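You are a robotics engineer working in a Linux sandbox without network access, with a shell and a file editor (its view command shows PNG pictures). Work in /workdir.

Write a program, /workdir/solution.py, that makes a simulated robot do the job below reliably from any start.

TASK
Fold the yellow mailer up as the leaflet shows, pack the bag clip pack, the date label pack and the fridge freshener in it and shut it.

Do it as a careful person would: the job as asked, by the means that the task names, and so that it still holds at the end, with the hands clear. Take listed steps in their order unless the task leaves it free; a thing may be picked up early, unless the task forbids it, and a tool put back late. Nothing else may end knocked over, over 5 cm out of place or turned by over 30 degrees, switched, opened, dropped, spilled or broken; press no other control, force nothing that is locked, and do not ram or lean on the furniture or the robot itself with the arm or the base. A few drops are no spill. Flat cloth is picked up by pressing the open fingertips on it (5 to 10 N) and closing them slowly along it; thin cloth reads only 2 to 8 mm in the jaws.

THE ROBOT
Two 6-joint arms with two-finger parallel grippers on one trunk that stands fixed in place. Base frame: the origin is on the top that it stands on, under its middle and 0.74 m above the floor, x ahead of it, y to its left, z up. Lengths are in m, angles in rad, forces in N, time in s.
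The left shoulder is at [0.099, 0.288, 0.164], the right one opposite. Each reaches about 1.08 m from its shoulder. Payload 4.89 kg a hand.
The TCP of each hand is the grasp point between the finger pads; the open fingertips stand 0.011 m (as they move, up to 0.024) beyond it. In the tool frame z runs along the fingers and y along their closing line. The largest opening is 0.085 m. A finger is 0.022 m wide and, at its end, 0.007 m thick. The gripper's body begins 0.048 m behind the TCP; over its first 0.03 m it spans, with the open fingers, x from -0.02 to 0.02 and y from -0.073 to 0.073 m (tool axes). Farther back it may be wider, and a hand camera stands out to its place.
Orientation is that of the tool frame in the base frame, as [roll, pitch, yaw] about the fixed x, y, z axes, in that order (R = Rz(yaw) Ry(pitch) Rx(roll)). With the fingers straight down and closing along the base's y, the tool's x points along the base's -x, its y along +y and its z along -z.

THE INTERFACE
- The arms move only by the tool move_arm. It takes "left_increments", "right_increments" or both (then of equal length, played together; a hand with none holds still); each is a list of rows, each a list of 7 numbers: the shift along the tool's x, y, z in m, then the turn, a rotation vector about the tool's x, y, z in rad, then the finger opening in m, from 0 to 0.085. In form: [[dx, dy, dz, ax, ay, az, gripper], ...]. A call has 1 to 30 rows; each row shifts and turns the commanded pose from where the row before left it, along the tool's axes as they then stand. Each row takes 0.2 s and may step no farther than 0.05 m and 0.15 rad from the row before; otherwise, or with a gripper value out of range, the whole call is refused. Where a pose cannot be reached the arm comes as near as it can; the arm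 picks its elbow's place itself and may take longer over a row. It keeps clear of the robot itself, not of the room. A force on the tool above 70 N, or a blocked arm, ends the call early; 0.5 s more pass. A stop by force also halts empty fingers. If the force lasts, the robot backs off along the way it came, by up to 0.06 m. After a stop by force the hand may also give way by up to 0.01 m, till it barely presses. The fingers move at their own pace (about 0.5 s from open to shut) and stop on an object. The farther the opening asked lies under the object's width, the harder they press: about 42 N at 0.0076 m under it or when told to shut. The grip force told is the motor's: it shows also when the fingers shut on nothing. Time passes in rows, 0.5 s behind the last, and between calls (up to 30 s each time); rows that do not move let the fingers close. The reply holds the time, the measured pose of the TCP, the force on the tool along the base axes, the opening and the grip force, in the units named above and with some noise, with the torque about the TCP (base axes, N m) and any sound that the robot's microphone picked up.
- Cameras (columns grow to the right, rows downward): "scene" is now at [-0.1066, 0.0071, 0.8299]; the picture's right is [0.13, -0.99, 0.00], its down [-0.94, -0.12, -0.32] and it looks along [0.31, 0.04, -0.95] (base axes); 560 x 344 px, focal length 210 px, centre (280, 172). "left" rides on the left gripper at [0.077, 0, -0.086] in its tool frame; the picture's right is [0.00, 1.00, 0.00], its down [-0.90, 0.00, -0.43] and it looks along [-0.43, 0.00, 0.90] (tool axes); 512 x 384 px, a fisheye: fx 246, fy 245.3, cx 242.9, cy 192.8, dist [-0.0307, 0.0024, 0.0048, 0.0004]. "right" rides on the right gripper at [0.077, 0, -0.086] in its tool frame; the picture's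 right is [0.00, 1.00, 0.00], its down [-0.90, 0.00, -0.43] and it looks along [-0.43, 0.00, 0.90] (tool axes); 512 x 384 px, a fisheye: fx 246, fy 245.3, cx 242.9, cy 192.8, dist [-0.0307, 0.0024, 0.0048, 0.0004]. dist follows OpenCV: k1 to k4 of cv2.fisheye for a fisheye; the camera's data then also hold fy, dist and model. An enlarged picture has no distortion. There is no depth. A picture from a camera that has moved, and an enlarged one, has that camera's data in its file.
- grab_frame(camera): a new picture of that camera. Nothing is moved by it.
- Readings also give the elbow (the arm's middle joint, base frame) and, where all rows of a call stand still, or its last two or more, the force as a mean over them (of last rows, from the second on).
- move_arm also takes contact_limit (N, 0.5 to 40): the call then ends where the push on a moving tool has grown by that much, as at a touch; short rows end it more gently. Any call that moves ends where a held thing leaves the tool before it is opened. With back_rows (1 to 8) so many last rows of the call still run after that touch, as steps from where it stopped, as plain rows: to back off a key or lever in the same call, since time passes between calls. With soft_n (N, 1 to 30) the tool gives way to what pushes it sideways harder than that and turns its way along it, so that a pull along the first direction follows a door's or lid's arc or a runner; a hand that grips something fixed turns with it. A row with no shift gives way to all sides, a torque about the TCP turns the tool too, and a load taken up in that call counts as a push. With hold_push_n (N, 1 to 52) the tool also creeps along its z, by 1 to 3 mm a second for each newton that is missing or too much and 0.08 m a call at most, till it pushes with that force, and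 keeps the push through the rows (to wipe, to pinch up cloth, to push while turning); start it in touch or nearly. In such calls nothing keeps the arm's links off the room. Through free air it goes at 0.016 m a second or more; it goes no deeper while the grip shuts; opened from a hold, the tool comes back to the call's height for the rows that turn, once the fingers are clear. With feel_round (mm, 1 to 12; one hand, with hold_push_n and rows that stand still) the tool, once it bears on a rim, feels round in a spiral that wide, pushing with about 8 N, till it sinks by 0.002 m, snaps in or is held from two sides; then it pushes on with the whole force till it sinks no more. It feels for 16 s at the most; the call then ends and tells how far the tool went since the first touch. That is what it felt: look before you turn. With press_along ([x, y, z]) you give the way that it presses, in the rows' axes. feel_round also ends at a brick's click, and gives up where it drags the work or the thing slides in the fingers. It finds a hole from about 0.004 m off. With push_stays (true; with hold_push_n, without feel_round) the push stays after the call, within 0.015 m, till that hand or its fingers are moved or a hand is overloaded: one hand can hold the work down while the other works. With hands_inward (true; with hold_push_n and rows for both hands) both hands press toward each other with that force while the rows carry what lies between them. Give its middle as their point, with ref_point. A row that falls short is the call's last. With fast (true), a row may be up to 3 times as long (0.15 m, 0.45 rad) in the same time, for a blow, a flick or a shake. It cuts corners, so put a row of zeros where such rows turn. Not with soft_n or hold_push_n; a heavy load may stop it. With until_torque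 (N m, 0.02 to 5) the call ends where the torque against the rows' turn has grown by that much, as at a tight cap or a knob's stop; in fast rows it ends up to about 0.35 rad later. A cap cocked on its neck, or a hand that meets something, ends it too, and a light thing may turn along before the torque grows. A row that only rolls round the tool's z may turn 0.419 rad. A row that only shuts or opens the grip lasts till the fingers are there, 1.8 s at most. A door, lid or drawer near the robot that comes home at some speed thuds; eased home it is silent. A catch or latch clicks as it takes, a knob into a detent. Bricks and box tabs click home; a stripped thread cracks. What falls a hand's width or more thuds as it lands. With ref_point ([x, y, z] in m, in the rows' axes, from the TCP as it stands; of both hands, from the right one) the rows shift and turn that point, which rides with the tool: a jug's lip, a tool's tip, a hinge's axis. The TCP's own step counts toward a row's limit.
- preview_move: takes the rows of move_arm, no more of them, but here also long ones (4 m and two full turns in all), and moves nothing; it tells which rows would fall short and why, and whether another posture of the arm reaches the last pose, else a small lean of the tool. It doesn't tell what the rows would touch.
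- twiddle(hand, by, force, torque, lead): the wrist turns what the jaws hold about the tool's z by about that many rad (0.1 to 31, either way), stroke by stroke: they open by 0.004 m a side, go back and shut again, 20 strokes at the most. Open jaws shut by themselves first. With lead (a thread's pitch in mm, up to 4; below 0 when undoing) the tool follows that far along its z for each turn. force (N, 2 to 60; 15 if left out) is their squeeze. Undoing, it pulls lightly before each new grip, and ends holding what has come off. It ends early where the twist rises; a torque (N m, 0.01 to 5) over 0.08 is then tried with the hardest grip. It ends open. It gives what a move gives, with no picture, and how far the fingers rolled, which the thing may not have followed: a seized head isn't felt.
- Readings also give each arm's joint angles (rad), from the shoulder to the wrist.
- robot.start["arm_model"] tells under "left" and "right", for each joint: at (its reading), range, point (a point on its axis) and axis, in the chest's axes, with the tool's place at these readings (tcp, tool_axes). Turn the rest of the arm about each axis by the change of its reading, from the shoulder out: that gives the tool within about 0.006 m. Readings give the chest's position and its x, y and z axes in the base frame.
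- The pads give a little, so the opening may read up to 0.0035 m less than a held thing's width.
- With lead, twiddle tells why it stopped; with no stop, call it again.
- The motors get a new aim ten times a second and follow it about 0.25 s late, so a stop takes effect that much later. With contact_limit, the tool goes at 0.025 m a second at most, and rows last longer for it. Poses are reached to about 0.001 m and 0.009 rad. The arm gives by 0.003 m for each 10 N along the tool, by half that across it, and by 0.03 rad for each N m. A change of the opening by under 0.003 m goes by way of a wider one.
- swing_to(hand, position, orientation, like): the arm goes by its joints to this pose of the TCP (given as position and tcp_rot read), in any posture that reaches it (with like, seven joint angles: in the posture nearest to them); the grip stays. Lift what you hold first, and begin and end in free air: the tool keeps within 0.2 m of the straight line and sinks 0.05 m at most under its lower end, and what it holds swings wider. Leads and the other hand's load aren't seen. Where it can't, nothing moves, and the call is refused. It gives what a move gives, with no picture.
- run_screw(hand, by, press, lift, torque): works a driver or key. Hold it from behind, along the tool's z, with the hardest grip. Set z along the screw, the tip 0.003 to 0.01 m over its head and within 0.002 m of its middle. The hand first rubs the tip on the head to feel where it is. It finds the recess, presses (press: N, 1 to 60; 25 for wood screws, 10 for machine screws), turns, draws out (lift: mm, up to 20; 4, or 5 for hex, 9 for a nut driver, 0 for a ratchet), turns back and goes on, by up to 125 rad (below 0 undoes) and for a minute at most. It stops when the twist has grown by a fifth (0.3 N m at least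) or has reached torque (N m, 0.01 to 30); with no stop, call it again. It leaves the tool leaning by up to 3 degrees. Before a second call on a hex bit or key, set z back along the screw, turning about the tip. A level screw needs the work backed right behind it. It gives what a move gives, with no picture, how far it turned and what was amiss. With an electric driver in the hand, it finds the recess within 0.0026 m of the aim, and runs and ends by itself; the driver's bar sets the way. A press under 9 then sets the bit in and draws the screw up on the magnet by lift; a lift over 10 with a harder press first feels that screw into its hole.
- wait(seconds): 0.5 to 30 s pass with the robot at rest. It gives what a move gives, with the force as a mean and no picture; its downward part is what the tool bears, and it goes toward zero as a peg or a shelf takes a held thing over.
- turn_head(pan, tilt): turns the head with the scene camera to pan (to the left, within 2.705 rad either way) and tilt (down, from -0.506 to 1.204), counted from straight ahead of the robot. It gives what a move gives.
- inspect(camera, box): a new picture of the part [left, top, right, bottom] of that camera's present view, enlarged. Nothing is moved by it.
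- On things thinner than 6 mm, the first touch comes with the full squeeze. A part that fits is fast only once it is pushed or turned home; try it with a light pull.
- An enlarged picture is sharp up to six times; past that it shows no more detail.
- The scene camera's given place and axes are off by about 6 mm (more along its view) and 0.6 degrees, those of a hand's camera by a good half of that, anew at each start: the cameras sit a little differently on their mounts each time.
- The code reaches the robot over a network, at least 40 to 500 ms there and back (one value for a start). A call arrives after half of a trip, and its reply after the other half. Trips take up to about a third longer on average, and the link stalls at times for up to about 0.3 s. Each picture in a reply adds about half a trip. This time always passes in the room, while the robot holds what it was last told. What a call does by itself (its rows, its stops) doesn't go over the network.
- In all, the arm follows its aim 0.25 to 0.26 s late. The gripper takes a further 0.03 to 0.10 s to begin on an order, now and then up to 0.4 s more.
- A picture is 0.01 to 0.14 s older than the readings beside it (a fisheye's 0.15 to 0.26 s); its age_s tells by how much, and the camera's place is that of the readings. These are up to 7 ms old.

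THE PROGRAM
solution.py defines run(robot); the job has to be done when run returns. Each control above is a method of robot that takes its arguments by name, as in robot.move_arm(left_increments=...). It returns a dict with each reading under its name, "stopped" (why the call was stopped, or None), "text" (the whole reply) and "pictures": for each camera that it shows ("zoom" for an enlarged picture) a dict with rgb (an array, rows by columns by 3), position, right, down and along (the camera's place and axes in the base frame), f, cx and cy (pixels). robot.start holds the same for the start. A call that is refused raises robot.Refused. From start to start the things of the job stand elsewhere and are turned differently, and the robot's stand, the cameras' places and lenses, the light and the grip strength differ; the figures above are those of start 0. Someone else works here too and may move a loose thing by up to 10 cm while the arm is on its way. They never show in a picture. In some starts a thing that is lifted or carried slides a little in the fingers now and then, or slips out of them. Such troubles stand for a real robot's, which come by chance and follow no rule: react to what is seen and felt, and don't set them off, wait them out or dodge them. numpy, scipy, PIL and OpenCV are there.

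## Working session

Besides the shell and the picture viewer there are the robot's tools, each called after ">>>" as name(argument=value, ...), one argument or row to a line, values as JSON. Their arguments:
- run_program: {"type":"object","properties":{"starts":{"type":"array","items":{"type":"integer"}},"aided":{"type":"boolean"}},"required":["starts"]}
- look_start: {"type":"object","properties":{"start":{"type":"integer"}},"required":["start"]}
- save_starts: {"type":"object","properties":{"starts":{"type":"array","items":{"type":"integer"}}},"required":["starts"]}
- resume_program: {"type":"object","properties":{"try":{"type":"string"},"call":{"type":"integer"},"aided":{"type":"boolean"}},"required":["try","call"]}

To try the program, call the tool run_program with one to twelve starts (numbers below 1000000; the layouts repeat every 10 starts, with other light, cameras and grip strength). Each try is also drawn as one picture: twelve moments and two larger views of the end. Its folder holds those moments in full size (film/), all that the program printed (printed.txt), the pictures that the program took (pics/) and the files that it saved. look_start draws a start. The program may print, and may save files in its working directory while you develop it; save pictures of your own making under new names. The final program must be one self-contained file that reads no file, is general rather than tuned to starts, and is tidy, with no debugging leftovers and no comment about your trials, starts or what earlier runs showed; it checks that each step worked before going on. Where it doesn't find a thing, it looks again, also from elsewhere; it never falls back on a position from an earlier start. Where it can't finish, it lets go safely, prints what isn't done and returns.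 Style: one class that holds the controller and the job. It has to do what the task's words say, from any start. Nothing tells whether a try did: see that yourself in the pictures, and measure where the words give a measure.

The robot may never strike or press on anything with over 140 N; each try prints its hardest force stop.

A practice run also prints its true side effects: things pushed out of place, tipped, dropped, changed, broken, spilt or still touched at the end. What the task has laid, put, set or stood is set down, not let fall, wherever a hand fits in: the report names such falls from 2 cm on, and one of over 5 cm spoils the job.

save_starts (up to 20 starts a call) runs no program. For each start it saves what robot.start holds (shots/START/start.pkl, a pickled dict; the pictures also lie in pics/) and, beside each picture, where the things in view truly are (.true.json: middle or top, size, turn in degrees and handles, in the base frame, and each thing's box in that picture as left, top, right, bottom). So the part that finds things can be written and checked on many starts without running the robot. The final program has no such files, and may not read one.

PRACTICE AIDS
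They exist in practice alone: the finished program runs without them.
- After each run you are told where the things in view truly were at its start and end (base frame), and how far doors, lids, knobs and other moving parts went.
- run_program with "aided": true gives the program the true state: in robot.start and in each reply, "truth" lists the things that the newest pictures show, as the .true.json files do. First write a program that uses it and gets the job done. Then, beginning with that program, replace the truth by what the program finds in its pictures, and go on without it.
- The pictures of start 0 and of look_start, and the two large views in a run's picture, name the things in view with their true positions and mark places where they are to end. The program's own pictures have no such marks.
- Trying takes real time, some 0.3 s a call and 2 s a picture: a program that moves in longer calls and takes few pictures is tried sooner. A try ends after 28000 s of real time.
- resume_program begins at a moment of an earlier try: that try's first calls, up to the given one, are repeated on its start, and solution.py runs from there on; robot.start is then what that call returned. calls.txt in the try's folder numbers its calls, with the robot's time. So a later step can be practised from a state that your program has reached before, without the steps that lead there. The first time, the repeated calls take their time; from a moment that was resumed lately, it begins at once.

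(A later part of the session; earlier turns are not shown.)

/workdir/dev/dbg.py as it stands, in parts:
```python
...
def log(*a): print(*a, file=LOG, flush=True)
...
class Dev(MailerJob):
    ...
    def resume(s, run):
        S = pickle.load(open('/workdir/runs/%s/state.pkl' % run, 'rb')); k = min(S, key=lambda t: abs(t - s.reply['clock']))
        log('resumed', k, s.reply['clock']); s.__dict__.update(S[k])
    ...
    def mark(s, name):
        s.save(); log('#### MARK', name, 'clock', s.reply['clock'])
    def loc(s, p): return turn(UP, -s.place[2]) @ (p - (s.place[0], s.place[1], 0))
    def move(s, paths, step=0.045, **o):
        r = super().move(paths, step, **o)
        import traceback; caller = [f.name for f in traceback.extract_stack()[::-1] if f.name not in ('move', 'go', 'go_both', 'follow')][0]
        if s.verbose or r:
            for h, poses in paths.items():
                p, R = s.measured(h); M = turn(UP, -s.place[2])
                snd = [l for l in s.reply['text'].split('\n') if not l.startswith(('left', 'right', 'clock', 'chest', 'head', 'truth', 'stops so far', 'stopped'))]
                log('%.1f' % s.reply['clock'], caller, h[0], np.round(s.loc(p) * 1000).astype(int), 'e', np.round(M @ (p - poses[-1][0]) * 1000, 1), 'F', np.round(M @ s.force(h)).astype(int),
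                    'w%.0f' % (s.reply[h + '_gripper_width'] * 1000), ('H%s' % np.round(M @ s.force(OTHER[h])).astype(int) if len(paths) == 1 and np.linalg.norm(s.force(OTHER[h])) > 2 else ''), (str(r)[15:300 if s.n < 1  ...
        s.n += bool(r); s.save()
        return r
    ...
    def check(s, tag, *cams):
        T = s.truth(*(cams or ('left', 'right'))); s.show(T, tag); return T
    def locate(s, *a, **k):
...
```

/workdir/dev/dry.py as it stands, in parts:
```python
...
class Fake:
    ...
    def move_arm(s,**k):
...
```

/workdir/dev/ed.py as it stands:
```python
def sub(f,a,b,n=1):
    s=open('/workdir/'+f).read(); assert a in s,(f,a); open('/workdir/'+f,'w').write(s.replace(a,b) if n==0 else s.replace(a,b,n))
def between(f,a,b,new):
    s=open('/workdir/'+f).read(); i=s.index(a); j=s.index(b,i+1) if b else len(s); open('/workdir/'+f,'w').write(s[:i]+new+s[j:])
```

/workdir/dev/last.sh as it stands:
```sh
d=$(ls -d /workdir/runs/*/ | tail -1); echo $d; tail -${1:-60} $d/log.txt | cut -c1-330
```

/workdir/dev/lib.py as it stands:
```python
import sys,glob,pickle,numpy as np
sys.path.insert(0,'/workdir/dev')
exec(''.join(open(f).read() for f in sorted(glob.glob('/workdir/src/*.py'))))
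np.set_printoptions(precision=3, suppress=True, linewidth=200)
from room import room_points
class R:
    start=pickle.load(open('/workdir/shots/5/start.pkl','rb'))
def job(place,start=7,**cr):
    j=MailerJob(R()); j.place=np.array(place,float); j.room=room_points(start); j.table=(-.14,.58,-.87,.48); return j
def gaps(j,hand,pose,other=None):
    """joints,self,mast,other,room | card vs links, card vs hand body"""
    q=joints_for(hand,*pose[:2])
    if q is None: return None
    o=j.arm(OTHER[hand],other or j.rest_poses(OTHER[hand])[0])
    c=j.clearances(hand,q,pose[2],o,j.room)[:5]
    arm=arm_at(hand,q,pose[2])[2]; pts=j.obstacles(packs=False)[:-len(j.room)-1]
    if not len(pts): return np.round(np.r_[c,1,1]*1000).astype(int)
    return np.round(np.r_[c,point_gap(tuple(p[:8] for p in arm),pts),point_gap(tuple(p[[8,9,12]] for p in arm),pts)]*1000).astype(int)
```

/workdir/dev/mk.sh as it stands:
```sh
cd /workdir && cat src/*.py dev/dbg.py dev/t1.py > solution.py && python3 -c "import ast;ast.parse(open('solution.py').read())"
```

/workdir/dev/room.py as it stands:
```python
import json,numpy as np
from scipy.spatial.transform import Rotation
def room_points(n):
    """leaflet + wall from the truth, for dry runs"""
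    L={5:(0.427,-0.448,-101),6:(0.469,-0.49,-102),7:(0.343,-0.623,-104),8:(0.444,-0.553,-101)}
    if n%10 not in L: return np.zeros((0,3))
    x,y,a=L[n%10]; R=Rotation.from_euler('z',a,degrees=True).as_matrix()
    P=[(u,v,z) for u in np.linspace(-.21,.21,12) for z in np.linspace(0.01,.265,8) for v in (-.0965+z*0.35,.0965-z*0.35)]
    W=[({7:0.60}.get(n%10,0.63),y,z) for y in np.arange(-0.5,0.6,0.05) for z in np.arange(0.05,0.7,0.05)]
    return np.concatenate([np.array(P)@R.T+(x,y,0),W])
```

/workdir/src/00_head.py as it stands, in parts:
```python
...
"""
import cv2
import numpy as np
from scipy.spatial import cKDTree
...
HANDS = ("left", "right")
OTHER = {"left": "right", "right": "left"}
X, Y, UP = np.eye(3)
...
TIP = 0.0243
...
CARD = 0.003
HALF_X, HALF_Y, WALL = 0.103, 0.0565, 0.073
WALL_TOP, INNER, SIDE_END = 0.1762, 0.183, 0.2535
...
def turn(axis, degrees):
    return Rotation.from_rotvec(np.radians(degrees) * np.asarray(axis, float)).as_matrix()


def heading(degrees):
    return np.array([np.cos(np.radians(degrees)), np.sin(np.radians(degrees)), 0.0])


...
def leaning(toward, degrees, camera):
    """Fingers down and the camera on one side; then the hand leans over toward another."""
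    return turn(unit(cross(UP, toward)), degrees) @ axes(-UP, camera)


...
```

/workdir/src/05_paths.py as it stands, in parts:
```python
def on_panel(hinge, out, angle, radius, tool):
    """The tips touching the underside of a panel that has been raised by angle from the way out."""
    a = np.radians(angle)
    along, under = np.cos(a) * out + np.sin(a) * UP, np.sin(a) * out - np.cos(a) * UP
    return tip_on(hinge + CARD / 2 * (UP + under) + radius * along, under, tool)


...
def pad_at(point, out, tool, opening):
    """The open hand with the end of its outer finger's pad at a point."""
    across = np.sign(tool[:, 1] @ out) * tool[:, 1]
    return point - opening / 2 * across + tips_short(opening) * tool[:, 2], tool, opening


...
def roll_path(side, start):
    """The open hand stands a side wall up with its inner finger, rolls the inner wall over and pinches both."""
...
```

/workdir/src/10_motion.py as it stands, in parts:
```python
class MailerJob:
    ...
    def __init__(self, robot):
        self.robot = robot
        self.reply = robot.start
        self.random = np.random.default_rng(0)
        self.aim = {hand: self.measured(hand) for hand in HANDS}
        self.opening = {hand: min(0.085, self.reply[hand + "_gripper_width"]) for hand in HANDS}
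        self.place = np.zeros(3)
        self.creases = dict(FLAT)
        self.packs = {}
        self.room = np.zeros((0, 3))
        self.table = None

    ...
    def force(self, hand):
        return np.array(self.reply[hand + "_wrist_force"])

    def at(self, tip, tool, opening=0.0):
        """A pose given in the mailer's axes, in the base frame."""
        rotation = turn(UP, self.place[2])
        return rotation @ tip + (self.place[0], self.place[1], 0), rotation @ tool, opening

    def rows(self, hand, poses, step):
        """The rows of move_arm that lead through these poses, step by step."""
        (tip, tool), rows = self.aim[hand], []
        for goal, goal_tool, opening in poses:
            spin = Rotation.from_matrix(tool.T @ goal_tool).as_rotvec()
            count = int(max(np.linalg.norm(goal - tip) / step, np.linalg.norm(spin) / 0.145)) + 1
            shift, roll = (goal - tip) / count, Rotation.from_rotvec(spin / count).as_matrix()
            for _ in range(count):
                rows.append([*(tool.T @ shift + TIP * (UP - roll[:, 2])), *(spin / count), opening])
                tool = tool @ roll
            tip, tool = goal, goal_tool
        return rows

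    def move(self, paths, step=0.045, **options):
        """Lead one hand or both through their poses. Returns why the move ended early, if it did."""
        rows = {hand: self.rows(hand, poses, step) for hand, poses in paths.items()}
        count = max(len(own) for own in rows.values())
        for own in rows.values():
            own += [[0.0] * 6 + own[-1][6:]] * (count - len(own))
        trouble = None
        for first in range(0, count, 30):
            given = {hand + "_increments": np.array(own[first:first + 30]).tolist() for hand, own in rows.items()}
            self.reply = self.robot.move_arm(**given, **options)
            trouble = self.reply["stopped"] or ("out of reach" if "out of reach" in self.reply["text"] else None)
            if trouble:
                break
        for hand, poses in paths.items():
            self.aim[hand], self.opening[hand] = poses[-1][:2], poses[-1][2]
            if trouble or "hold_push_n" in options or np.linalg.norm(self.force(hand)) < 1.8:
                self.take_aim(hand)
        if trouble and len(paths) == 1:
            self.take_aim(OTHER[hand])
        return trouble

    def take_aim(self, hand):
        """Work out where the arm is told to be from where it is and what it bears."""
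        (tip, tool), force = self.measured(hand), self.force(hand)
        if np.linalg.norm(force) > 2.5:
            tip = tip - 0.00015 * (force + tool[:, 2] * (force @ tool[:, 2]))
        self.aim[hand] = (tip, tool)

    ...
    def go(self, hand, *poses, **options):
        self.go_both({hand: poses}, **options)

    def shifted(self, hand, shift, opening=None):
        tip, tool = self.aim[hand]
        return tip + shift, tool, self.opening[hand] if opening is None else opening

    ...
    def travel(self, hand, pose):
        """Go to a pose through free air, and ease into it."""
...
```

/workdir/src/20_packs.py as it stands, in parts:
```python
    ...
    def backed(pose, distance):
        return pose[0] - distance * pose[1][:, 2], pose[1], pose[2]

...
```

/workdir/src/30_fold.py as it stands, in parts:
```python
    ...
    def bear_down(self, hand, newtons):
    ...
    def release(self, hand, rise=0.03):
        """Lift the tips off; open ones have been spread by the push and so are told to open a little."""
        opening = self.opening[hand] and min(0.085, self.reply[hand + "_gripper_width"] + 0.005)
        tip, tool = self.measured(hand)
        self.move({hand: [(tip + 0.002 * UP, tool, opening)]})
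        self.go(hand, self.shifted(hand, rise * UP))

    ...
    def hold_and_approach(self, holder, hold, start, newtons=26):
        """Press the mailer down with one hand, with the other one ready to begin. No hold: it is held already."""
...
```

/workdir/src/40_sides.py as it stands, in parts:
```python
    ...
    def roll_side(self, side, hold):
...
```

View /workdir/start0/pics/000_scene.png

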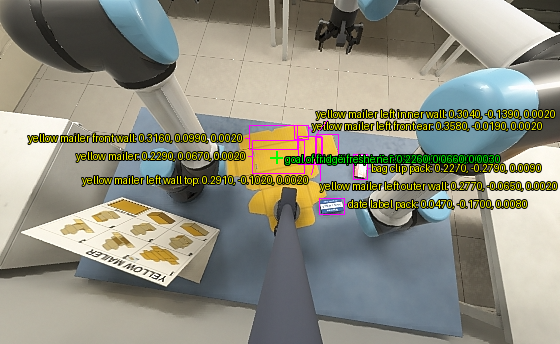

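```bash
cd /workdir && for r in 042 043 044 045; do echo == $r; cut -c1-210 runs/${r}_start5/log.txt | head -42; done; tail -22 runs/043_start5/calls.txt | cut -c1-100
```

```text
== 042
resumed 372.3 372.3
374.9 travel r [264   1  92] e [-2.1  0.6  1.1] F [0 0 0] w65 H[-2  1 23] 
380.6 roll_side r [109  -1  99] e [ 0.2 -0.7 -0.7] F [ 1 -1  0] w65 H[-2  1 22] 
382.1 roll_side r [98  1 90] e [-0.2  0.5 -0.2] F [ 1 -1  2] w65 H[-3  1 21] 
  TRUTH roll M[0. 0. 2.]/-89.0/t0 Rtop=14 Rinn=41 Rout=92 Rwin=44 Rfe=95 front=73 Rbe=93 back=64 Lfe=-14 Lbe=-7
384.2 roll_side r [93  1 79] e [1.8 0.8 0.4] F [1 1 2] w65 H[-2  1 21] 
385.6 roll_side r [88  0 68] e [ 1.  -0.3  1.2] F [ 1 -1  2] w65 H[-2  2 22] 
  TRUTH roll M[0. 0. 2.]/-89.0/t0 Rtop=14 Rinn=71 Rout=93 Rfe=101 Rbe=97 front=73 Rwin=44 back=64 Lfe=-14 Lbe=-7
387.5 roll_side r [80  0 60] e [ 0.5 -0.3  1.5] F [-1  0  1] w54 H[-3  2 22] 
388.8 roll_side r [81  1 49] e [-0.2  1.2 -0.9] F [1 0 1] w50 H[-2  1 22] 
  TRUTH roll M[0. 0. 2.]/-89.0/t0 Rinn=109 Rtop=10 Rout=89 Rfe=89 Rbe=89 front=73 back=64 Rwin=44 Lfe=-14 Lbe=-7
390.7 roll_side r [85 -1 43] e [ 0.5 -0.5 -0.3] F [0 0 2] w43 H[-2  1 22] 
392.2 roll_side r [88 -1 41] e [-0.9 -1.3  3.6] F [0 0 2] w35 H[0 1 6] 2 (right hand): the held thing left the tool; the commanded pose is now the measured one
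FAIL Failed('a move was stopped: stopped in row 2 (right hand): the held thing left the tool; the commanded pose is now the measured one') [('main', 1170), ('roll_side', 1059), ('go', 392), ('go_both', 389)]
== 043
resumed 392.2 392.2
393.8 main r [88  0 40] e [-0.9 -0.1  2.3] F [-1 -2  6] w35 H[0 1 6] 
  TRUTH roll M[ 1. -0.  2.]/-89.0/t0 Rinn=124 Rtop=19 Rout=90 Rfe=90 Rbe=90 front=74 back=64 Lfe=-14 Rwin=44 Lbe=-7
396.2 main r [92  0 38] e [-2.4  0.1  5.3] F [-7 -1  9] w30 H[1 1 5] 
  TRUTH roll M[ 3. -0.  2.]/-89.0/t0 Rinn=121 Rtop=29 Rout=90 Rfe=90 Rbe=90 front=74 back=64 Lfe=-14 Rwin=44 Lbe=-7
398.1 main r [97  1 36] e [-3.5  0.6  6.4] F [-8 -1 15] w29 H[2 0 5] 
  TRUTH roll M[6. 1. 2.]/-89.0/t0 Rinn=117 Rtop=35 Rout=90 Rfe=89 Rbe=90 front=74 Lfe=-14 back=64 Lbe=-7 Rwin=44
400.2 main r [98  1 35] e [-2.8  0.7  5.5] F [-6  1 13] w28 H[2 1 5] 
  TRUTH shut M[6. 1. 2.]/-89.0/t0 Rinn=115 Rtop=39 Rout=90 Rfe=89 Rbe=90 front=74 Lfe=-14 back=64 Lbe=-7 Rwin=44
347, 1.566, 0.853]
right_elbow: [0.1293, -0.3265, 0.5708]
right joints allow a turn about the tool's z of: [2.094, -3.84]
chest position: [0.0, -0.0001, 0.1641]
chest axes: [[1.0, 0.0, 0.0002], [0.0, 1.0, 0.0], [-0.0002, 0.0, 1.0]]
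head pan, tilt: [-0.358, 1.201]
stops so far: 1, the hardest at 70 N
402.9 unpinch r [97  1 36] e [-3.3  0.6  6. ] F [-2 -1  3] w36 H[ 2 -1  4] 
404.4 unpinch r [100   2  96] e [-0.6  2.3  0.8] F [0 0 0] w35 H[0 1 5] 
  TRUTH locate M[ 7. -0.  2.]/-89.0/t0 Rinn=79 Rtop=20 Rwin=44 front=75 Rout=63 Rfe=80 Rbe=76 Lfe=-14 back=64 Lbe=-7
== 044
resumed 400.2 400.2
  TRUTH locate M[6. 1. 2.]/-89.0/t0 Rinn=115 Rtop=40 Rout=90 Rfe=89 Rbe=90 front=75 Lfe=-14 back=64 Lbe=-7
403.1 main r [92  0 35] e [-2.5  0.4  8.2] F [-2 -4 22] w27 H[2 0 5] 
  TRUTH down M[0. 0. 2.]/-89.0/t0 Rinn=114 Rtop=42 Rout=90 Rfe=89 Rbe=90 front=75 Lfe=-14 back=64 Lbe=-7
405.0 main r [92  0 35] e [-2.1  0.6 10.8] F [ 0 -5 27] w27 H[3 0 5] 
  TRUTH down M[0. 0. 2.]/-89.0/t0 Rinn=114 Rtop=43 Rout=90 Rfe=89 Rbe=90 front=75 Lfe=-14 back=64 Lbe=-7
406.8 main r [92  0 34] e [-2.   0.7 12.9] F [ 1 -5 33] w26 H[2 0 5] 
  TRUTH down M[0. 0. 2.]/-89.0/t0 Rinn=113 Rtop=44 Rout=90 Rfe=89 Rbe=90 front=75 Lfe=-14 back=64 Lbe=-7
408.7 main r [92  0 31] e [-2.2  1.  13.3] F [ 2 -4 34] w26 H[3 1 5] 
  TRUTH down M[0. 0. 2.]/-89.0/t0 Rinn=113 Rout=90 Rtop=45 Rfe=89 Rbe=90 front=76 Lfe=-14 back=64 Lbe=-7
410.6 main r [92  1 29] e [-2.2  1.6 14.5] F [ 2 -4 33] w26 H[3 1 5] 
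  TRUTH down M[0. 0. 2.]/-89.0/t0 Rinn=113 Rout=90 Rtop=46 Rfe=89 Rbe=89 front=76 Lfe=-14 back=64 Lbe=-7
412.6 main r [92  1 26] e [-2.3  1.9 14.6] F [ 1 -2 34] w26 H[2 0 6] 
  TRUTH down M[0. 0. 2.]/-89.0/t0 Rinn=113 Rout=90 Rtop=47 Rfe=89 Rbe=89 front=76 Lfe=-14 back=65 Lbe=-7
415.9 main r [92  1 26] e [-2.8  1.8 14.4] F [0 0 1] w50 H[1 0 5] 
  TRUTH open M[0. 0. 2.]/-89.0/t0 Rinn=108 Rout=89 Rtop=39 Rfe=89 Rbe=89 front=77 Lfe=-14 back=65 Lbe=-7
== 045
resumed 400.2 400.2
  TRUTH locate M[6. 1. 2.]/-89.0/t0 Rinn=115 Rtop=40 Rout=90 Rfe=89 Rbe=90 front=75 Lfe=-14 back=64 Lbe=-7
403.5 release l [-59  -1   2] e [-0.9  0.4  0. ] F [0 0 0] w56 H[-4  0 13] 
404.9 release l [-59   0 104] e [0.1 1.4 1.8] F [ 0  1 -1] w56 H[-4  0 13] 
414.2 travel l [ 44 119  65] e [-1.5 -3.5 -1.8] F [-1  1  1] w0 H[-3  0 11] 
415.3 main l [ 45 107  44] e [0.3 0.3 1.5] F [0 0 0] w0 H[-3  0 11] 
416.6 main l [46 92 51] e [ 1.1  0.3 -0.5] F [1 4 0] w0 H[-2 -2 12] 
  TRUTH push M[ 1. -1.  2.]/-89.0/t0 Rinn=115 Rtop=43 Rout=90 Rfe=89 Rbe=90 back=65 lid=16 front=77 Lbe=-7
   w 0.0256
418.5 main l [46 90 53] e [ 0.7  3.4 -1.2] F [-3 11 -4] w0 H[ 1 -8 15] 
  TRUTH push M[ 2. -4.  3.]/-88.0/t1 Rinn=114 Rtop=44 Rout=90 Rfe=89 Rbe=90 back=65 lid=16 front=77 Lbe=-7
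   w 0.0254
420.4 main l [45 85 55] e [-0.1  5.5 -0.9] F [-5 19 -5] w0 H[  4 -16  17] 
  TRUTH push M[ 2. -7.  3.]/-87.0/t1 Rinn=114 Rtop=45 Rout=90 Rfe=89 Rbe=89 back=65 lid=16 front=77 Lbe=-7
   w 0.0246
422.2 main l [45 82 58] e [-0.1  8.7  1.1] F [-9 25 -4] w0 H[  6 -21  19] 
  TRUTH push M[ 3. -9.  5.]/-87.0/t3 Rinn=114 Rtop=46 Rout=90 Rfe=89 Rbe=89 back=65 lid=16 front=77 Lbe=-7
   w 0.0246
424.1 main l [45 77 58] e [ 0.4 10.2  0.6] F [-11  28  -2] w0 H[  8 -23  19] 
  TRUTH push M[  4. -14.   4.]/-86.0/t3 Rinn=114 Rout=90 Rtop=46 Rbe=89 Rfe=89 back=66 lid=16 front=78 Lbe=-7
   w 0.0253
426.0 main l [45 72 58] e [-0.1 11.4  0.5] F [-11  30  -1] w0 H[  8 -25  16] 
  TRUTH push M[  5. -20.   4.]/-85.0/t3 Rinn=114 Rout=90 Rtop=46 Rbe=89 Rfe=89 back=66 lid=16 front=78 Lbe=-7
   w 0.0256
428.1 main l [ 48 129  74] e [ 3.1  1.  -1.4] F [0 0 0] w0 H[ 1 -1  5] 
  TRUTH off M[ 3. -8.  2.]/-88.0/t0 Rinn=114 Rout=90 Rtop=46 Rbe=89 Rfe=89 lid=16 back=66 front=78 Lbe=-7
439.3 travel l [  19 -114   74] e [-0.6 -0.4  0.4] F [ 0  0 -1] w0 H[ 0 -1  4] 
440.4 main l [ 21 -96  50] e [1.1 1.3 1.6] F [-1  1  0] w0 H[ 0 -1  5] 
441.7 main l [ 19 -83  55] e [-0.6 -1.5 -0.8] F [ 0 -6  0] w0 H[-1  5  4] 
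  TRUTH push M[ 2. -4.  2.]/-90.0/t0 Rinn=114 Rout=90 Rtop=46 Rbe=89 Rfe=89 front=79 back=67 lid=16 Lfe=-14
   w 0.025
443.5 main l [ 19 -75  57] e [-1.2 -0.3 -0.1] F [0 0 1] w0 H[1 2 3] 
  TRUTH push M[ 2. -4.  2.]/-90.0/t0 Rinn=114 Rout=90 Rtop=46 Rbe=89 Rfe=90 front=87 back=67 lid=16 Lfe=-14
   w 0.025
445.4 main l [ 21 -70  56] e [ 0.8 -1.6 -1.6] F [ 0 -2  0] w0 H[0 1 5] 
  TRUTH push M[ 2. -4.  2.]/-90.0/t0 Rinn=114 Rout=90 Rtop=45 Rfe=90 Rbe=89 front=91 back=68 lid=16 Lfe=-14
   w 0.025
447.2 main l [ 20 -67  56] e [ 0.2 -4.3 -1.2] F [ -3 -10   1] w0 H[2 9 4] 
  TRUTH push M[ 3. -0.  2.]/-91.0/t0 Rinn=114 Rout=90 Rtop=45 Rfe=90 Rbe=89 front=91 back=68 lid=16 Lfe=-14
   w 0.025
449.1 main l [ 19 -61  56] e [-1.1 -5.1 -0.7] F [ -6 -15   3] w0 H[ 5 15  2] 
  TRUTH push M[3. 6. 2.]/-93.0/t0 Rinn=114 Rout=90 Rtop=45 Rfe=90 Rbe=89 front=91 back=68 lid=16 Lfe=-14
184 382.5 s grab_frame
185 384.2 s move_arm
186 385.6 s move_arm
187 386.1 s grab_frame
188 387.5 s move_arm
189 388.8 s move_arm
190 389.2 s grab_frame
191 390.7 s move_arm
192 392.2 s move_arm
193 393.8 s move_arm
194 394.2 s grab_frame
195 396.2 s move_arm
196 396.6 s grab_frame
197 398.1 s move_arm
198 398.4 s grab_frame
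199 400.2 s move_arm
200 400.6 s grab_frame
201 402.9 s move_arm
202 404.4 s move_arm
203 404.7 s grab_frame
204 405.3 s grab_frame
205 405.8 s grab_frame
```

```bash
cd /workdir && grep -n "TRUTH\|MARK" runs/041_start5/log.txt | cut -c1-200 | tail -40; cat dev/f6.py
```

```text
2:  TRUTH locate M[0. 0. 2.]/-89.0/t0
12:  TRUTH locate M[-19.  -2.   2.]/-90.0/t0
22:  TRUTH locate M[-5. -1.  2.]/-90.0/t0
23:#### MARK slid clock 118.9
35:  TRUTH scooped M[-2.  4.  2.]/-90.0/t0 front=47
37:  TRUTH locate M[-2.  4.  2.]/-90.0/t0 front=20
38:#### MARK front scooped clock 151.3
42:  TRUTH over M[-1.  5.  2.]/-91.0/t0 front=151 Rfe=-42 Lfe=-42
44:  TRUTH locate M[-1.  5.  2.]/-91.0/t0 front=81 Rfe=-19 Lfe=-19
45:#### MARK front clock 169.3
58:  TRUTH scooped M[-1. -2.  2.]/-91.0/t0 flap=12 back=2 front=81 lid=31 Rfe=-19
60:  TRUTH locate M[-1. -2.  2.]/-91.0/t0 front=81 Rfe=-19 lid=8
61:#### MARK back scooped clock 200.9
72:  TRUTH rising M[ 0. -1.  2.]/-91.0/t0 flap=5 Rfe=-18 lid=36 front=81 back=32
74:  TRUTH up M[ 0. -1.  2.]/-91.0/t0 flap=4 Rfe=-18 lid=31 front=81 back=113
76:  TRUTH locate M[ 0. -1.  2.]/-91.0/t0 Rfe=-18 flap=2 lid=17 front=81 back=53
77:#### MARK back raised clock 234.5
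81:  TRUTH over M[ -1. -12.   2.]/-88.0/t0 Rbe=-19 back=146 Rfe=-18 lid=11 front=73 Lbe=-19
83:  TRUTH locate M[ -1. -12.   2.]/-88.0/t0 Rbe=-7 Rfe=-18 lid=15 back=78 front=73
84:#### MARK back clock 254.9
97:  TRUTH locate M[-1. -2.  2.]/-90.0/t0 front=81 Rfe=-13 lid=15 back=69 Rbe=-7 Lfe=-14
98:#### MARK shifted clock 289.1
104:  TRUTH ear M[-3.  2.  2.]/-89.0/t0 Rbe=141 front=81 back=68 Rfe=-13 Lfe=-14 Rwin=86
106:  TRUTH locate M[-3.  2.  2.]/-89.0/t0 front=81 Rwin=41 back=67 Lfe=-14 Lbe=-7 Rbe=75
107:#### MARK ear b clock 316.1
110:  TRUTH ear M[0. 0. 2.]/-89.0/t0 Rfe=143 Rbe=75 front=79 back=67 Lfe=-14 Lbe=-7
112:  TRUTH locate M[0. 0. 2.]/-89.0/t0 front=78 back=67 Lfe=-14 Lbe=-7 Rfe=76 Rbe=75
113:#### MARK ear f clock 330.9
123:  TRUTH scooped M[0. 1. 2.]/-89.0/t0 Rinn=40 front=78 Rtop=12 back=67 Lfe=-14 Lbe=-7 Rfe=76 Rbe=75 Rwin=41
125:  TRUTH locate M[0. 1. 2.]/-89.0/t0 front=78 Rinn=16 back=67 Lfe=-14 Lbe=-7 Rfe=76 Rwin=41
126:#### MARK scooped clock 354.6
131:  TRUTH rising M[-0. -1.  2.]/-89.0/t0 Rinn=34 front=78 Rtop=10 back=67 Rwin=41 Lfe=-14 Lbe=-7 Rout=28 Rfe=76 Rbe=75
133:  TRUTH up M[-0. -1.  2.]/-89.0/t0 Rinn=31 front=75 back=64 Rwin=44 Lfe=-14 Rtop=9 Lbe=-7 lid=15 Rfe=86
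135:  TRUTH locate M[-0. -1.  2.]/-89.0/t0 front=75 back=64 Lfe=-14 Lbe=-7 Rwin=44 Rinn=18 lid=15
136:#### MARK raised clock 372.3
from lib import *
def mn(g): return None if any(x is None for x in g) else np.min(g,0)
for st,x in [((.19,.17),.05),((.20,.15),.03),((.205,.15),.03),((.21,.155),.035),((.21,.14),.03)]:
  j=job((*st,-90)); print(st,x)
  hold=j.on_top(np.array([x+.005, 0.032, CARD]), leaning(unit(X + Y), 25, unit(X + Y)))
  print('  hold',gaps(j,'right',hold))
  for cam in (X,-X):
    print('  scoopF',cam[0],mn([gaps(j,'left',j.at(*pad_on_edge(np.array([x,-HALF_Y,0]),-Y,a,WALL+.005,leaning(-Y,6,cam))),hold) for a in (0,25,48)]),
     'scoopB',mn([gaps(j,'left',j.at(*pad_on_edge(np.array([x,LID,0]),Y,a,.18,leaning(Y,6,cam))),hold) for a in (0,20,39)]))
  t=leaning(-Y,30,-Y)
  print('  foldF',mn([gaps(j,'left',j.at(on_panel(np.array([x,-HALF_Y,0]),-Y,a,r,t),t),hold) for a,r in ((10,.08),(60,.063),(120,.063),(158,.052))]))
  j.creases['front']=82; hold=j.hold_side(); g=[];m=[];h=[]
  for a,b,l in ((5,0,8),(30,12,25),(58,33,34),(80,55,32),(110,88,30),(136,115,29)):
        j.creases.update(back=b,lid=l); t=leaning(Y,np.interp(a,(20,65),(8,35)),-Y)
        g.append(gaps(j,'left',j.at(on_panel(np.array([.055,HALF_Y,0]),Y,a,.26 if a<40 else .228,t),t),hold))
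  print('  raise',mn(g)); g=[]
  for b,l in ((44,16),(70,22),(100,22),(120,15),(140,8),(149,-6)):
        j.creases.update(back=b,lid=l); t=leaning(Y,np.interp(b,(70,140),(45,25)),Y)
        g.append(gaps(j,'left',j.at(on_panel(np.array([.08,HALF_Y,0]),Y,b,overfold_radius(b),t),t),hold)); m.append(point_gap(MAST,j.obstacles(packs=False)[:-1])); h.append(gaps(j,'right',hold))
  print('  over',mn(g[1:]),g[0][4],'mast',round(min(m),3),'holder',mn(h))
```

```bash
cd /workdir
python3 - <<'E'
import sys; sys.path.insert(0,'dev')
from ed import *
between('src/10_motion.py','    def rows(self','    def take_aim','''    def rows(self, hand, poses, step):
        """The rows of move_arm that lead through these poses, each with the number of the pose that it leads to."""
        (tip, tool), rows = self.aim[hand], []
        for number, (goal, goal_tool, opening) in enumerate(poses):
            spin = Rotation.from_matrix(tool.T @ goal_tool).as_rotvec()
            count = int(max(np.linalg.norm(goal - tip) / step, np.linalg.norm(spin) / 0.145)) + 1
            shift, roll = (goal - tip) / count, Rotation.from_rotvec(spin / count).as_matrix()
            for _ in range(count):
                rows.append([*(tool.T @ shift + TIP * (UP - roll[:, 2])), *(spin / count), opening, number])
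                tool = tool @ roll
            tip, tool = goal, goal_tool
        return rows

    def move(self, paths, step=0.045, goes_on=3, **options):
        """Lead one hand or both through their poses. Returns why the move ended early, if it did."""
        rows = {hand: self.rows(hand, poses, step) for hand, poses in paths.items()}
        pressing = {hand: self.force(hand)[2] for hand in HANDS if hand not in paths and self.force(hand)[2] > 15}
        count = max(len(own) for own in rows.values())
        for own in rows.values():
            own += [[0.0] * 6 + own[-1][6:]] * (count - len(own))
        trouble, first = None, 0
        for first in range(0, count, 30):
            given = {hand + "_increments": np.array(own[first:first + 30])[:, :7].tolist() for hand, own in rows.items()}
            self.reply = self.robot.move_arm(**given, **options)
            trouble = self.reply["stopped"] or ("out of reach" if "out of reach" in self.reply["text"] else None)
            if trouble:
                break
        for hand, poses in paths.items():
            self.aim[hand], self.opening[hand] = poses[-1][:2], poses[-1][2]
            if trouble or "hold_push_n" in options or np.linalg.norm(self.force(hand)) < 1.8:
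                self.take_aim(hand)
        if trouble and len(paths) == 1:
            self.take_aim(OTHER[hand])
        if trouble and "held thing left" in trouble and goes_on and not self.carried:
            # Card that springs off the fingers stops the arms as a lost load would.
            row = min(count - 1, first + int(re.search(r"row (\\d+)", trouble + " row 1")[1]) - 1)
            for hand, newtons in pressing.items():
                self.bear_down(hand, newtons)
            return self.move({hand: poses[rows[hand][row][7]:] for hand, poses in paths.items()}, step, goes_on - 1, **options)
        return trouble

''')
sub('src/10_motion.py','''        self.packs = {}
''','''        self.packs = {}
        self.carried = None
''')
sub('src/00_head.py','import cv2\n','import re\n\nimport cv2\n')
sub('dev/dbg.py','''    def move(s, paths, step=0.045, **o):
        r = super().move(paths, step, **o)''','''    def move(s, paths, step=0.045, goes_on=3, **o):
        if goes_on < 3: log('   (left-the-tool stop, going on)')
        r = super().move(paths, step, goes_on, **o)''')
sub('dev/dbg.py',"""'w%.0f' % (s.reply[h + '_gripper_width'] * 1000),""","""'w%.1f' % (s.reply[h + '_gripper_width'] * 1000) + ('/%.0fN' % s.reply[h + '_grip_force'] if 1.5 < s.reply[h + '_grip_force'] and s.reply[h + '_gripper_width'] > .0008 else ''),""")
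E
cat dev/ed.py
cat > dev/f7.py <<'E'
from lib import *
j=job((.275,.145,-90)); j.creases.update(front=75,back=90,lid=17,flap=2)
for k in ('outer','front ear','back ear'): j.creases[k,1]=90
j.creases['top',1]=16; j.creases['inner',1]=124
for lean in (0,10,20):
  w=j.at(np.array([.088,0,.04]),leaning(-Y,lean,-Y),.035)
  print('worker',lean,gaps(j,'right',w))
  for x in (.045,.06,.08):
    for tw in (90,120,140):
      t=leaning(heading(tw),35,heading(tw)); print('  ',x,tw,gaps(j,'left',j.at(on_panel(np.array([x,HALF_Y,0]),Y,92,.06,t),t),w))
E
cd dev && python3 f7.py
```

```text
def sub(f,a,b,n=1):
    s=open('/workdir/'+f).read(); assert a in s,(f,a); open('/workdir/'+f,'w').write(s.replace(a,b) if n==0 else s.replace(a,b,n))
def between(f,a,b,new):
    s=open('/workdir/'+f).read(); i=s.index(a); j=s.index(b,i+1) if b else len(s); open('/workdir/'+f,'w').write(s[:i]+new+s[j:])
worker 0 [155  68 119 117 240 -31 -32]
   0.045 90 [ 37  79 183  42  56 115  53]
   0.045 120 [108  87 177  44  77  86  31]
   0.045 140 [108  92 176  43 114  51   7]
   0.06 90 [ 41  79 184  40  58 116  53]
   0.06 120 [114  88 178  41  77  85  31]
   0.06 140 [111  92 176  36 113  48   7]
   0.08 90 [ 47  80 186  41  58 116  53]
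   0.08 120 [122  89 180  42  76  85  31]
   0.08 140 [116  93 177  26 113  44   9]
worker 10 [143  61  97 107 273   0   0]
   0.045 90 [ 37  79 183  46  56 115  53]
   0.045 120 [108  87 177  48  77  86  31]
   0.045 140 [108  92 176  48 114  51   7]
   0.06 90 [ 41  79 184  44  58 116  53]
   0.06 120 [114  88 178  45  77  85  31]
   0.06 140 [111  92 176  44 113  48   7]
   0.08 90 [ 47  80 186  44  58 116  53]
   0.08 120 [122  89 180  44  76  85  31]
   0.08 140 [116  93 177  41 113  44   9]
worker 20 [133  53  77  98 296  34  27]
   0.045 90 [ 37  79 183  48  56 115  53]
   0.045 120 [108  87 177  50  77  86  31]
   0.045 140 [108  92 176  50 114  51   7]
   0.06 90 [ 41  79 184  46  58 116  53]
   0.06 120 [114  88 178  47  77  85  31]
   0.06 140 [111  92 176  46 113  48   7]
   0.08 90 [ 47  80 186  46  58 116  53]
   0.08 120 [122  89 180  46  76  85  31]
   0.08 140 [116  93 177  44 113  44   9]
```

```bash
cd /workdir && python3 - <<'E'
import sys; sys.path.insert(0,'dev')
from ed import *
between('src/05_paths.py','def roll_path','def ear_path','''def roll_path(side, start):
    """The open hand stands a side wall up with its inner finger and rolls the inner wall over, leaning clear of the lid."""
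    out, path, clear = side * X, [], turn(X, 18)
    tool = clear @ leaning(out, 15, -Y)
    for angle in np.append(np.arange(start, 85, 10), 90):
        a = np.radians(angle)
        touch = HALF_X * out + 0.122 * (np.cos(a) * out + np.sin(a) * UP) + 0.013 * out
        path.append(pad_at(touch, -out, tool, 0.065))
    for angle in np.arange(15, 181, 15):
        a, lean = np.radians(angle), np.interp(angle, (100, 150), (15, 0))
        crease = HALF_X * out + (WALL + CARD / 2) * UP + (INNER - WALL_TOP) * (np.cos(a / 2) * UP - np.sin(a / 2) * out)
        face = np.cos(a) * out + np.sin(a) * UP
        touch = crease + 0.045 * (np.cos(a) * UP - np.sin(a) * out) + CARD / 2 * face
        touch += out * np.interp(angle, (15, 60, 90, 105), (0.012, 0.0075, 0.004, 0))
        apart = (HALF_X + 0.003 - touch @ out) / np.cos(np.radians(lean)) if angle > 90 else 0.065
        path.append(pad_at(touch, -out, clear @ leaning(out, lean, -Y), apart))
    return path


''')
between('src/40_sides.py','    def roll_side',None,'''    def roll_side(self, side, hold):
        hand = HANDS[side > 0]
        path = [self.at(*pose) for pose in roll_path(side, self.creases["outer", side] - 8)]
        self.hold_and_approach(OTHER[hand], hold, self.backed(path[0], 0.05))
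        self.go(hand, *path[:-9], step=0.012)
        self.go(hand, *path[-9:-2], step=0.006)
        self.check("rolled", hand)
        self.creases.update({("outer", side): 90, ("top", side): 18, ("inner", side): 124, ("front ear", side): 90, ("back ear", side): 90})
        return path[-2:]

    def prop_wall(self, hand, end, x):
        """Push the front (end -1) or back wall upright from outside. Returns the way back."""
        wall, toward = "back" if end > 0 else "front", heading(90 * end + 20 * end * np.sign(x))
        tool = leaning(toward, 35, toward)
        path = [self.at(on_panel(np.array([x, end * HALF_Y, 0]), end * Y, angle, 0.06, tool), tool)
                for angle in np.linspace(min(80, self.creases[wall]) - 14, 92, 6)]
        self.travel(hand, self.backed(path[0], 0.03))
        self.go(hand, *path, path[-1], step=0.015)
        self.creases[wall] = 88
        return path[0], self.backed(path[0], 0.04)
''')
E
cat > dev/t1.py <<'E'


def main(j):
    j.resume('041_start5'); hand = 'right'; j.locate()
    rest = j.roll_side(1, None); j.mark('rolled')
    j.release('left', 0.1); j.check('released', 'right')
    back = j.prop_wall('left', 1, 0.075); j.check('propped', 'right'); j.mark('propped')
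    for p in rest:
        j.go(hand, p, step=0.006); j.check('roll', hand)
    j.go(hand, j.shifted(hand, 0, 0.0)); j.check('shut', hand); j.mark('shut')
    j.robot.inspect(camera='right', box=[150, 90, 350, 240])
    for k in range(4):
        j.go(hand, j.shifted(hand, -0.004 * UP)); j.check('down', hand)
E
sh dev/mk.sh
```

```text
(no output)
```

>>> resume_program(
  try="041_start5",
  call=180,
  aided=true,
)

```text
start 5: the program ran to its end; ended at 423 s after 33 calls; force stops 0; side effects: kit box back is still touched; kit box right side is still touched; kit box right inner is still touched; picture: runs/046_start5/film.png
truly, at the start (base frame, m): yellow mailer middle [0.193, -0.019, 0.002], turned -72.0 degrees; bag clip pack middle [0.088, 0.272, 0.009], turned -177.0 degrees; yellow mailer inside top [0.197, -0.018, 0.003], turned -72.0 degrees; date label pack middle [0.251, 0.233, 0.008], turned -133.0 degrees; fridge freshener middle [0.109, -0.266, 0.009], turned -61.0 degrees; yellow mailer right lid wing middle [0.405, -0.077, 0.002], turned to 0.0 degrees (shut 90.0, open 0.0); yellow mailer tuck flap middle [0.453, 0.063, 0.002], turned to -0.0 degrees (shut 90.0, open 0.0); yellow mailer lid middle [0.369, 0.037, 0.002], turned to -0.0 degrees (shut 90.0, open 0.0); yellow mailer right back ear middle [0.318, -0.111, 0.002], turned to 0.0 degrees (shut 90.0, open 0.0); yellow mailer back wall middle [0.282, 0.009, 0.002], turned to -0.0 degrees (shut 90.0, open 0.0); yellow mailer left lid wing middle [0.333, 0.15, 0.002], turned to 0.0 degrees (shut 90.0, open 0.0); yellow mailer right wall top middle [0.248, -0.19, 0.002], turned to 0.0 degrees (shut 90.0, open 0.0); yellow mailer right outer wall middle [0.236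, -0.152, 0.002], turned to -0.0 degrees (shut 90.0, open 0.0); yellow mailer right inner wall middle [0.26, -0.228, 0.002], turned to 0.0 degrees (shut 90.0, open 0.0); mailer leaflet middle [0.427, -0.448, 0.133], turned -101.0 degrees; yellow mailer left back ear middle [0.243, 0.128, 0.002], turned to 0.0 degrees (shut 90.0, open 0.0)
truly, at the end (base frame, m): yellow mailer middle [0.251, 0.142, 0.002], turned -87.0 degrees; bag clip pack middle [-0.035, 0.237, 0.009], turned -176.0 degrees; yellow mailer inside top [0.255, 0.142, 0.003], turned -87.0 degrees; date label pack middle [-0.015, -0.114, 0.008], turned -135.0 degrees; fridge freshener middle [0.109, -0.266, 0.009], turned -61.0 degrees; yellow mailer right inner wall middle [0.255, 0.057, 0.046], turned to 113.1 degrees (shut 90.0, open 0.0); yellow mailer right outer wall middle [0.256, 0.039, 0.038], turned to 89.6 degrees (shut 90.0, open 0.0); yellow mailer right wall top middle [0.256, 0.041, 0.077], turned to 45.3 degrees (shut 90.0, open 0.0); yellow mailer right back ear middle [0.302, 0.044, 0.044], turned to 89.3 degrees (shut 90.0, open 0.0); yellow mailer right front ear middle [0.216, 0.04, 0.042], turned to 89.4 degrees (shut 90.0, open 0.0); yellow mailer right lid wing middle [0.329, 0.034, 0.125], turned to 44.2 degrees (shut 90.0, open 0.0); yellow mailer back wall middle [0.321, 0.146, 0.035], turned to 67.5 degrees (shut 90.0, open 0.0); yellow mailer lid middle [0.342, 0.147, 0.124], turned to 15.3 degrees (shut 90.0, open 0.0); yellow mailer front wall middle [0.186, 0.139, 0.037], turned to 76.2 degrees (shut 90.0, open 0.0); yellow mailer tuck flap middle [0.352, 0.147, 0.211], turned to 1.0 degrees (shut 90.0, open 0.0); yellow mailer left lid wing middle [0.336, 0.266, 0.123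], turned to 0.1 degrees (shut 90.0, open 0.0)
truly, parts that move: yellow mailer right lid wing turns from 90 (shut) to 0 (open) degrees: 0 at the start, 0 to 44.4 on the way, 44.2 at the end; yellow mailer tuck flap turns from 90 (shut) to 0 (open) degrees: -0 at the start, -0 to 1 on the way, 1 at the end; yellow mailer lid turns from 90 (shut) to 0 (open) degrees: -0 at the start, -0 to 15.3 on the way, 15.3 at the end; yellow mailer right back ear turns from 90 (shut) to 0 (open) degrees: 0 at the start, 0 to 92.5 on the way, 89.3 at the end; yellow mailer back wall turns from 90 (shut) to 0 (open) degrees: -0 at the start, -0 to 67.5 on the way, 67.5 at the end; yellow mailer left lid wing turns from 90 (shut) to 0 (open) degrees: 0 at the start, 0 to 0.1 on the way, 0.1 at the end; yellow mailer right wall top turns from 90 (shut) to 0 (open) degrees: 0 at the start, 0 to 45.3 on the way, 45.3 at the end; yellow mailer right outer wall turns from 90 (shut) to 0 (open) degrees: -0 at the start, -0 to 91.4 on the way, 89.6 at the end
```

```bash
cd /workdir && sh dev/last.sh 60
```

```text
/workdir/runs/046_start5/
resumed 372.3 372.3
  TRUTH locate M[0. 0. 2.]/-89.0/t0 front=75 back=64 Lfe=-14 Lbe=-7 Rwin=44 Rinn=18 lid=15
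376.8 travel r [255 -10 107] e [-1.1  0.5  1.3] F [0 0 0] w65.4 H[-3  1 22] 
382.1 roll_side r [108   2  99] e [-0.5 -2.8 -0.6] F [1 0 0] w65.0 H[-2  1 22] 
387.9 bear_down l [-53  -1  -1] e [ 0.3 -0.   5.9] F [ 0 -1 16] w51.7/4N  
389.0 bear_down l [-53   0  -1] e [0.5 0.  7.2] F [-1 -3 22] w53.0/6N  
   (left-the-tool stop, going on)
390.0 roll_side r [88  1 40] e [-1.3  1.2  2.9] F [-2  4  5] w34.5/3N H[-1 -2 22] 
390.0 roll_side r [88  1 40] e [-1.3  1.2  2.9] F [-2  4  5] w34.5/3N H[-1 -2 22] 
  TRUTH rolled M[0. 0. 2.]/-89.0/t0 Rinn=120 Rtop=26 Rout=90 Rfe=90 Rbe=90 front=74 back=64 Lfe=-14 Lbe=-7 Rwin=44
#### MARK rolled clock 390.0
   (left-the-tool stop, going on)
393.0 release l [-52  -1   1] e [ 0.2 -0.1 -0.2] F [0 0 0] w57.9  
393.0 release l [-52  -1   1] e [ 0.2 -0.1 -0.2] F [0 0 0] w57.9  
394.4 release l [-50  -1  99] e [ 2.2 -0.8 -1.7] F [0 0 1] w57.9  
  TRUTH released M[ 1. -0.  2.]/-89.0/t0 Rinn=118 Rtop=28 Rout=90 Rfe=90 Rbe=90 front=74 Rwin=44 lid=15 back=64 Lfe=-14
406.8 travel l [ 69 126  70] e [-3.8  3.   5. ] F [ 0  0 -1] w0.1  
409.5 prop_wall l [79 68 52] e [ 0.5  0.7 -3. ] F [-1  8  0] w0.1 H[ 1 -6  2] 
  TRUTH propped M[  2. -21.   4.]/-88.0/t3 Rinn=120 Rtop=26 Rout=90 Rbe=90 Rfe=90 Rwin=44 back=66 lid=15 front=74
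#### MARK propped clock 409.5
411.4 main r [92 -2 38] e [-2.8 -1.8  5.8] F [-4 -6 14] w32.2/20N H[ 2  6 -6] 
  TRUTH roll M[  3. -22.   3.]/-88.0/t2 Rinn=119 Rtop=32 Rout=90 Rbe=90 Rfe=89 Rwin=44 back=66 lid=15 front=75
413.3 main r [96 -2 36] e [-4.5 -2.2  6. ] F [-6 -8 13] w30.5/21N H[ 2  7 -6] 
  TRUTH roll M[  7. -24.   3.]/-87.0/t1 Rinn=116 Rtop=38 Rout=90 Rbe=89 Rfe=89 Rwin=44 back=67 lid=15 front=75
414.9 main r [96 -2 35] e [-4.2 -2.1  5.6] F [-5 -7 13] w30.0/20N H[ 3  6 -5] 
  TRUTH shut M[  7. -24.   3.]/-87.0/t1 Rinn=114 Rout=90 Rtop=40 Rbe=89 Rfe=89 Rwin=44 back=67 lid=15 front=75
#### MARK shut clock 414.9
417.2 main r [97 -2 34] e [-3.7 -1.7  8.5] F [-4 -7 21] w29.1/23N H[  2   7 -10] 
  TRUTH down M[  7. -24.   2.]/-87.0/t1 Rinn=114 Rout=90 Rtop=41 Rbe=89 Rfe=89 Rwin=44 back=67 lid=15 front=75
418.9 main r [97 -1 33] e [-3.8 -1.4 11.7] F [ 0 -4 28] w28.8/22N H[  0   9 -11] 
  TRUTH down M[  7. -24.   2.]/-87.0/t0 Rinn=113 Rout=90 Rtop=42 Rbe=89 Rfe=89 Rwin=44 back=67 lid=15 front=76
420.6 main r [97 -2 33] e [-3.1 -1.6 15.1] F [-1 -5 33] w28.3/20N H[  0   8 -11] 
  TRUTH down M[  7. -24.   2.]/-87.0/t0 Rinn=113 Rout=90 Rtop=44 Rbe=89 Rfe=89 Rwin=44 back=67 lid=15 front=76
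422.2 main r [97 -1 29] e [-3.4 -0.9 15. ] F [-3 -6 34] w28.3/20N H[  1   8 -11] 
  TRUTH down M[  7. -24.   2.]/-87.0/t0 Rinn=113 Rout=90 Rtop=45 Rbe=89 Rfe=89 Rwin=44 back=68 lid=15 front=76
```

```bash
cd /workdir && python3 - <<'E'
import sys; sys.path.insert(0,'dev')
from ed import *
sub('src/40_sides.py','*path[-9:-2]','*path[-9:-4], path[-5]')
sub('src/40_sides.py','return path[-2:]','return path[-4:]')
sub('src/40_sides.py','("inner", side): 124','("inner", side): 110')
sub('src/40_sides.py','heading(90 * end + 20 * end * np.sign(x))','heading(90 * end + 15 * np.sign(x) * (end > 0))')
E
cat > dev/t1.py <<'E'


def main(j):
    j.resume('041_start5'); hand = 'right'; j.locate()
    rest = j.roll_side(1, None); j.mark('rolled')
    j.release('left', 0.1); j.check('released', 'right')
    back = j.prop_wall('left', -1, 0.02); j.check('propped', 'right'); j.go('left', *back); j.check('off', 'right'); j.mark('front')
    back = j.prop_wall('left', 1, 0.075); j.check('propped', 'right'); j.mark('propped')
    for p in rest:
        j.go(hand, p, step=0.006); j.check('roll', hand)
    j.go(hand, j.shifted(hand, 0, 0.0)); j.check('shut', hand); j.mark('shut')
    j.robot.inspect(camera='right', box=[150, 90, 350, 240])
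    for k in range(3):
        j.go(hand, j.shifted(hand, -0.004 * UP)); j.check('down', hand)
E
sh dev/mk.sh
```

```text
(no output)
```

>>> resume_program(
  try="041_start5",
  call=180,
  aided=true,
)

```text
start 5: the program ran to its end; ended at 410 s after 17 calls; force stops 0; side effects: kit box right side is still touched; kit box right inner is still touched; picture: runs/047_start5/film.png
truly, at the start (base frame, m): yellow mailer middle [0.193, -0.019, 0.002], turned -72.0 degrees; bag clip pack middle [0.088, 0.272, 0.009], turned -177.0 degrees; yellow mailer inside top [0.197, -0.018, 0.003], turned -72.0 degrees; date label pack middle [0.251, 0.233, 0.008], turned -133.0 degrees; fridge freshener middle [0.109, -0.266, 0.009], turned -61.0 degrees; yellow mailer right lid wing middle [0.405, -0.077, 0.002], turned to 0.0 degrees (shut 90.0, open 0.0); yellow mailer tuck flap middle [0.453, 0.063, 0.002], turned to -0.0 degrees (shut 90.0, open 0.0); yellow mailer lid middle [0.369, 0.037, 0.002], turned to -0.0 degrees (shut 90.0, open 0.0); yellow mailer right back ear middle [0.318, -0.111, 0.002], turned to 0.0 degrees (shut 90.0, open 0.0); yellow mailer back wall middle [0.282, 0.009, 0.002], turned to -0.0 degrees (shut 90.0, open 0.0); yellow mailer left lid wing middle [0.333, 0.15, 0.002], turned to 0.0 degrees (shut 90.0, open 0.0); yellow mailer right wall top middle [0.248, -0.19, 0.002], turned to 0.0 degrees (shut 90.0, open 0.0); yellow mailer right outer wall middle [0.236, -0.152, 0.002], turned to -0.0 degrees (shut 90.0, open 0.0); yellow mailer right inner wall middle [0.26, -0.228, 0.002], turned to 0.0 degrees (shut 90.0, open 0.0); mailer leaflet middle [0.427, -0.448, 0.133], turned -101.0 degrees; yellow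 mailer left back ear middle [0.243, 0.128, 0.002], turned to 0.0 degrees (shut 90.0, open 0.0)
truly, at the end (base frame, m): yellow mailer middle [0.276, 0.15, 0.002], turned -89.0 degrees; bag clip pack middle [-0.035, 0.237, 0.009], turned -176.0 degrees; yellow mailer inside top [0.28, 0.15, 0.003], turned -89.0 degrees; date label pack middle [-0.015, -0.114, 0.008], turned -135.0 degrees; fridge freshener middle [0.109, -0.266, 0.009], turned -61.0 degrees; yellow mailer right inner wall middle [0.277, 0.075, 0.063], turned to 109.7 degrees (shut 90.0, open 0.0); yellow mailer right wall top middle [0.278, 0.043, 0.078], turned to 14.0 degrees (shut 90.0, open 0.0); yellow mailer right outer wall middle [0.278, 0.044, 0.038], turned to 86.5 degrees (shut 90.0, open 0.0); yellow mailer right front ear middle [0.242, 0.049, 0.039], turned to 88.9 degrees (shut 90.0, open 0.0); yellow mailer right back ear middle [0.327, 0.05, 0.044], turned to 87.8 degrees (shut 90.0, open 0.0); yellow mailer right lid wing middle [0.358, 0.04, 0.124], turned to 44.4 degrees (shut 90.0, open 0.0); yellow mailer front wall middle [0.215, 0.149, 0.038], turned to 83.1 degrees (shut 90.0, open 0.0); yellow mailer back wall middle [0.348, 0.151, 0.034], turned to 63.9 degrees (shut 90.0, open 0.0); yellow mailer lid middle [0.375, 0.152, 0.121], turned to 15.2 degrees (shut 90.0, open 0.0); yellow mailer tuck flap middle [0.391, 0.152, 0.207], turned to 1.0 degrees (shut 90.0, open 0.0); yellow mailer left front ear middle [0.207, 0.273, 0.036], turned to -13.6 degrees (shut 90.0, open 0.0)
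truly, parts that move: yellow mailer right lid wing turns from 90 (shut) to 0 (open) degrees: 0 at the start, 0 to 44.4 on the way, 44.4 at the end; yellow mailer tuck flap turns from 90 (shut) to 0 (open) degrees: -0 at the start, -0 to 1 on the way, 1 at the end; yellow mailer lid turns from 90 (shut) to 0 (open) degrees: -0 at the start, -0 to 15.2 on the way, 15.2 at the end; yellow mailer right back ear turns from 90 (shut) to 0 (open) degrees: 0 at the start, 0 to 91.6 on the way, 87.8 at the end; yellow mailer back wall turns from 90 (shut) to 0 (open) degrees: -0 at the start, -0 to 63.9 on the way, 63.9 at the end; yellow mailer left lid wing turns from 90 (shut) to 0 (open) degrees: 0 at the start, 0 to 0.1 on the way, 0.1 at the end; yellow mailer right wall top turns from 90 (shut) to 0 (open) degrees: 0 at the start, 0 to 16.3 on the way, 14 at the end; yellow mailer right outer wall turns from 90 (shut) to 0 (open) degrees: -0 at the start, -0 to 91 on the way, 86.5 at the end
FAIL Failed('a move was stopped: out of reach')
```

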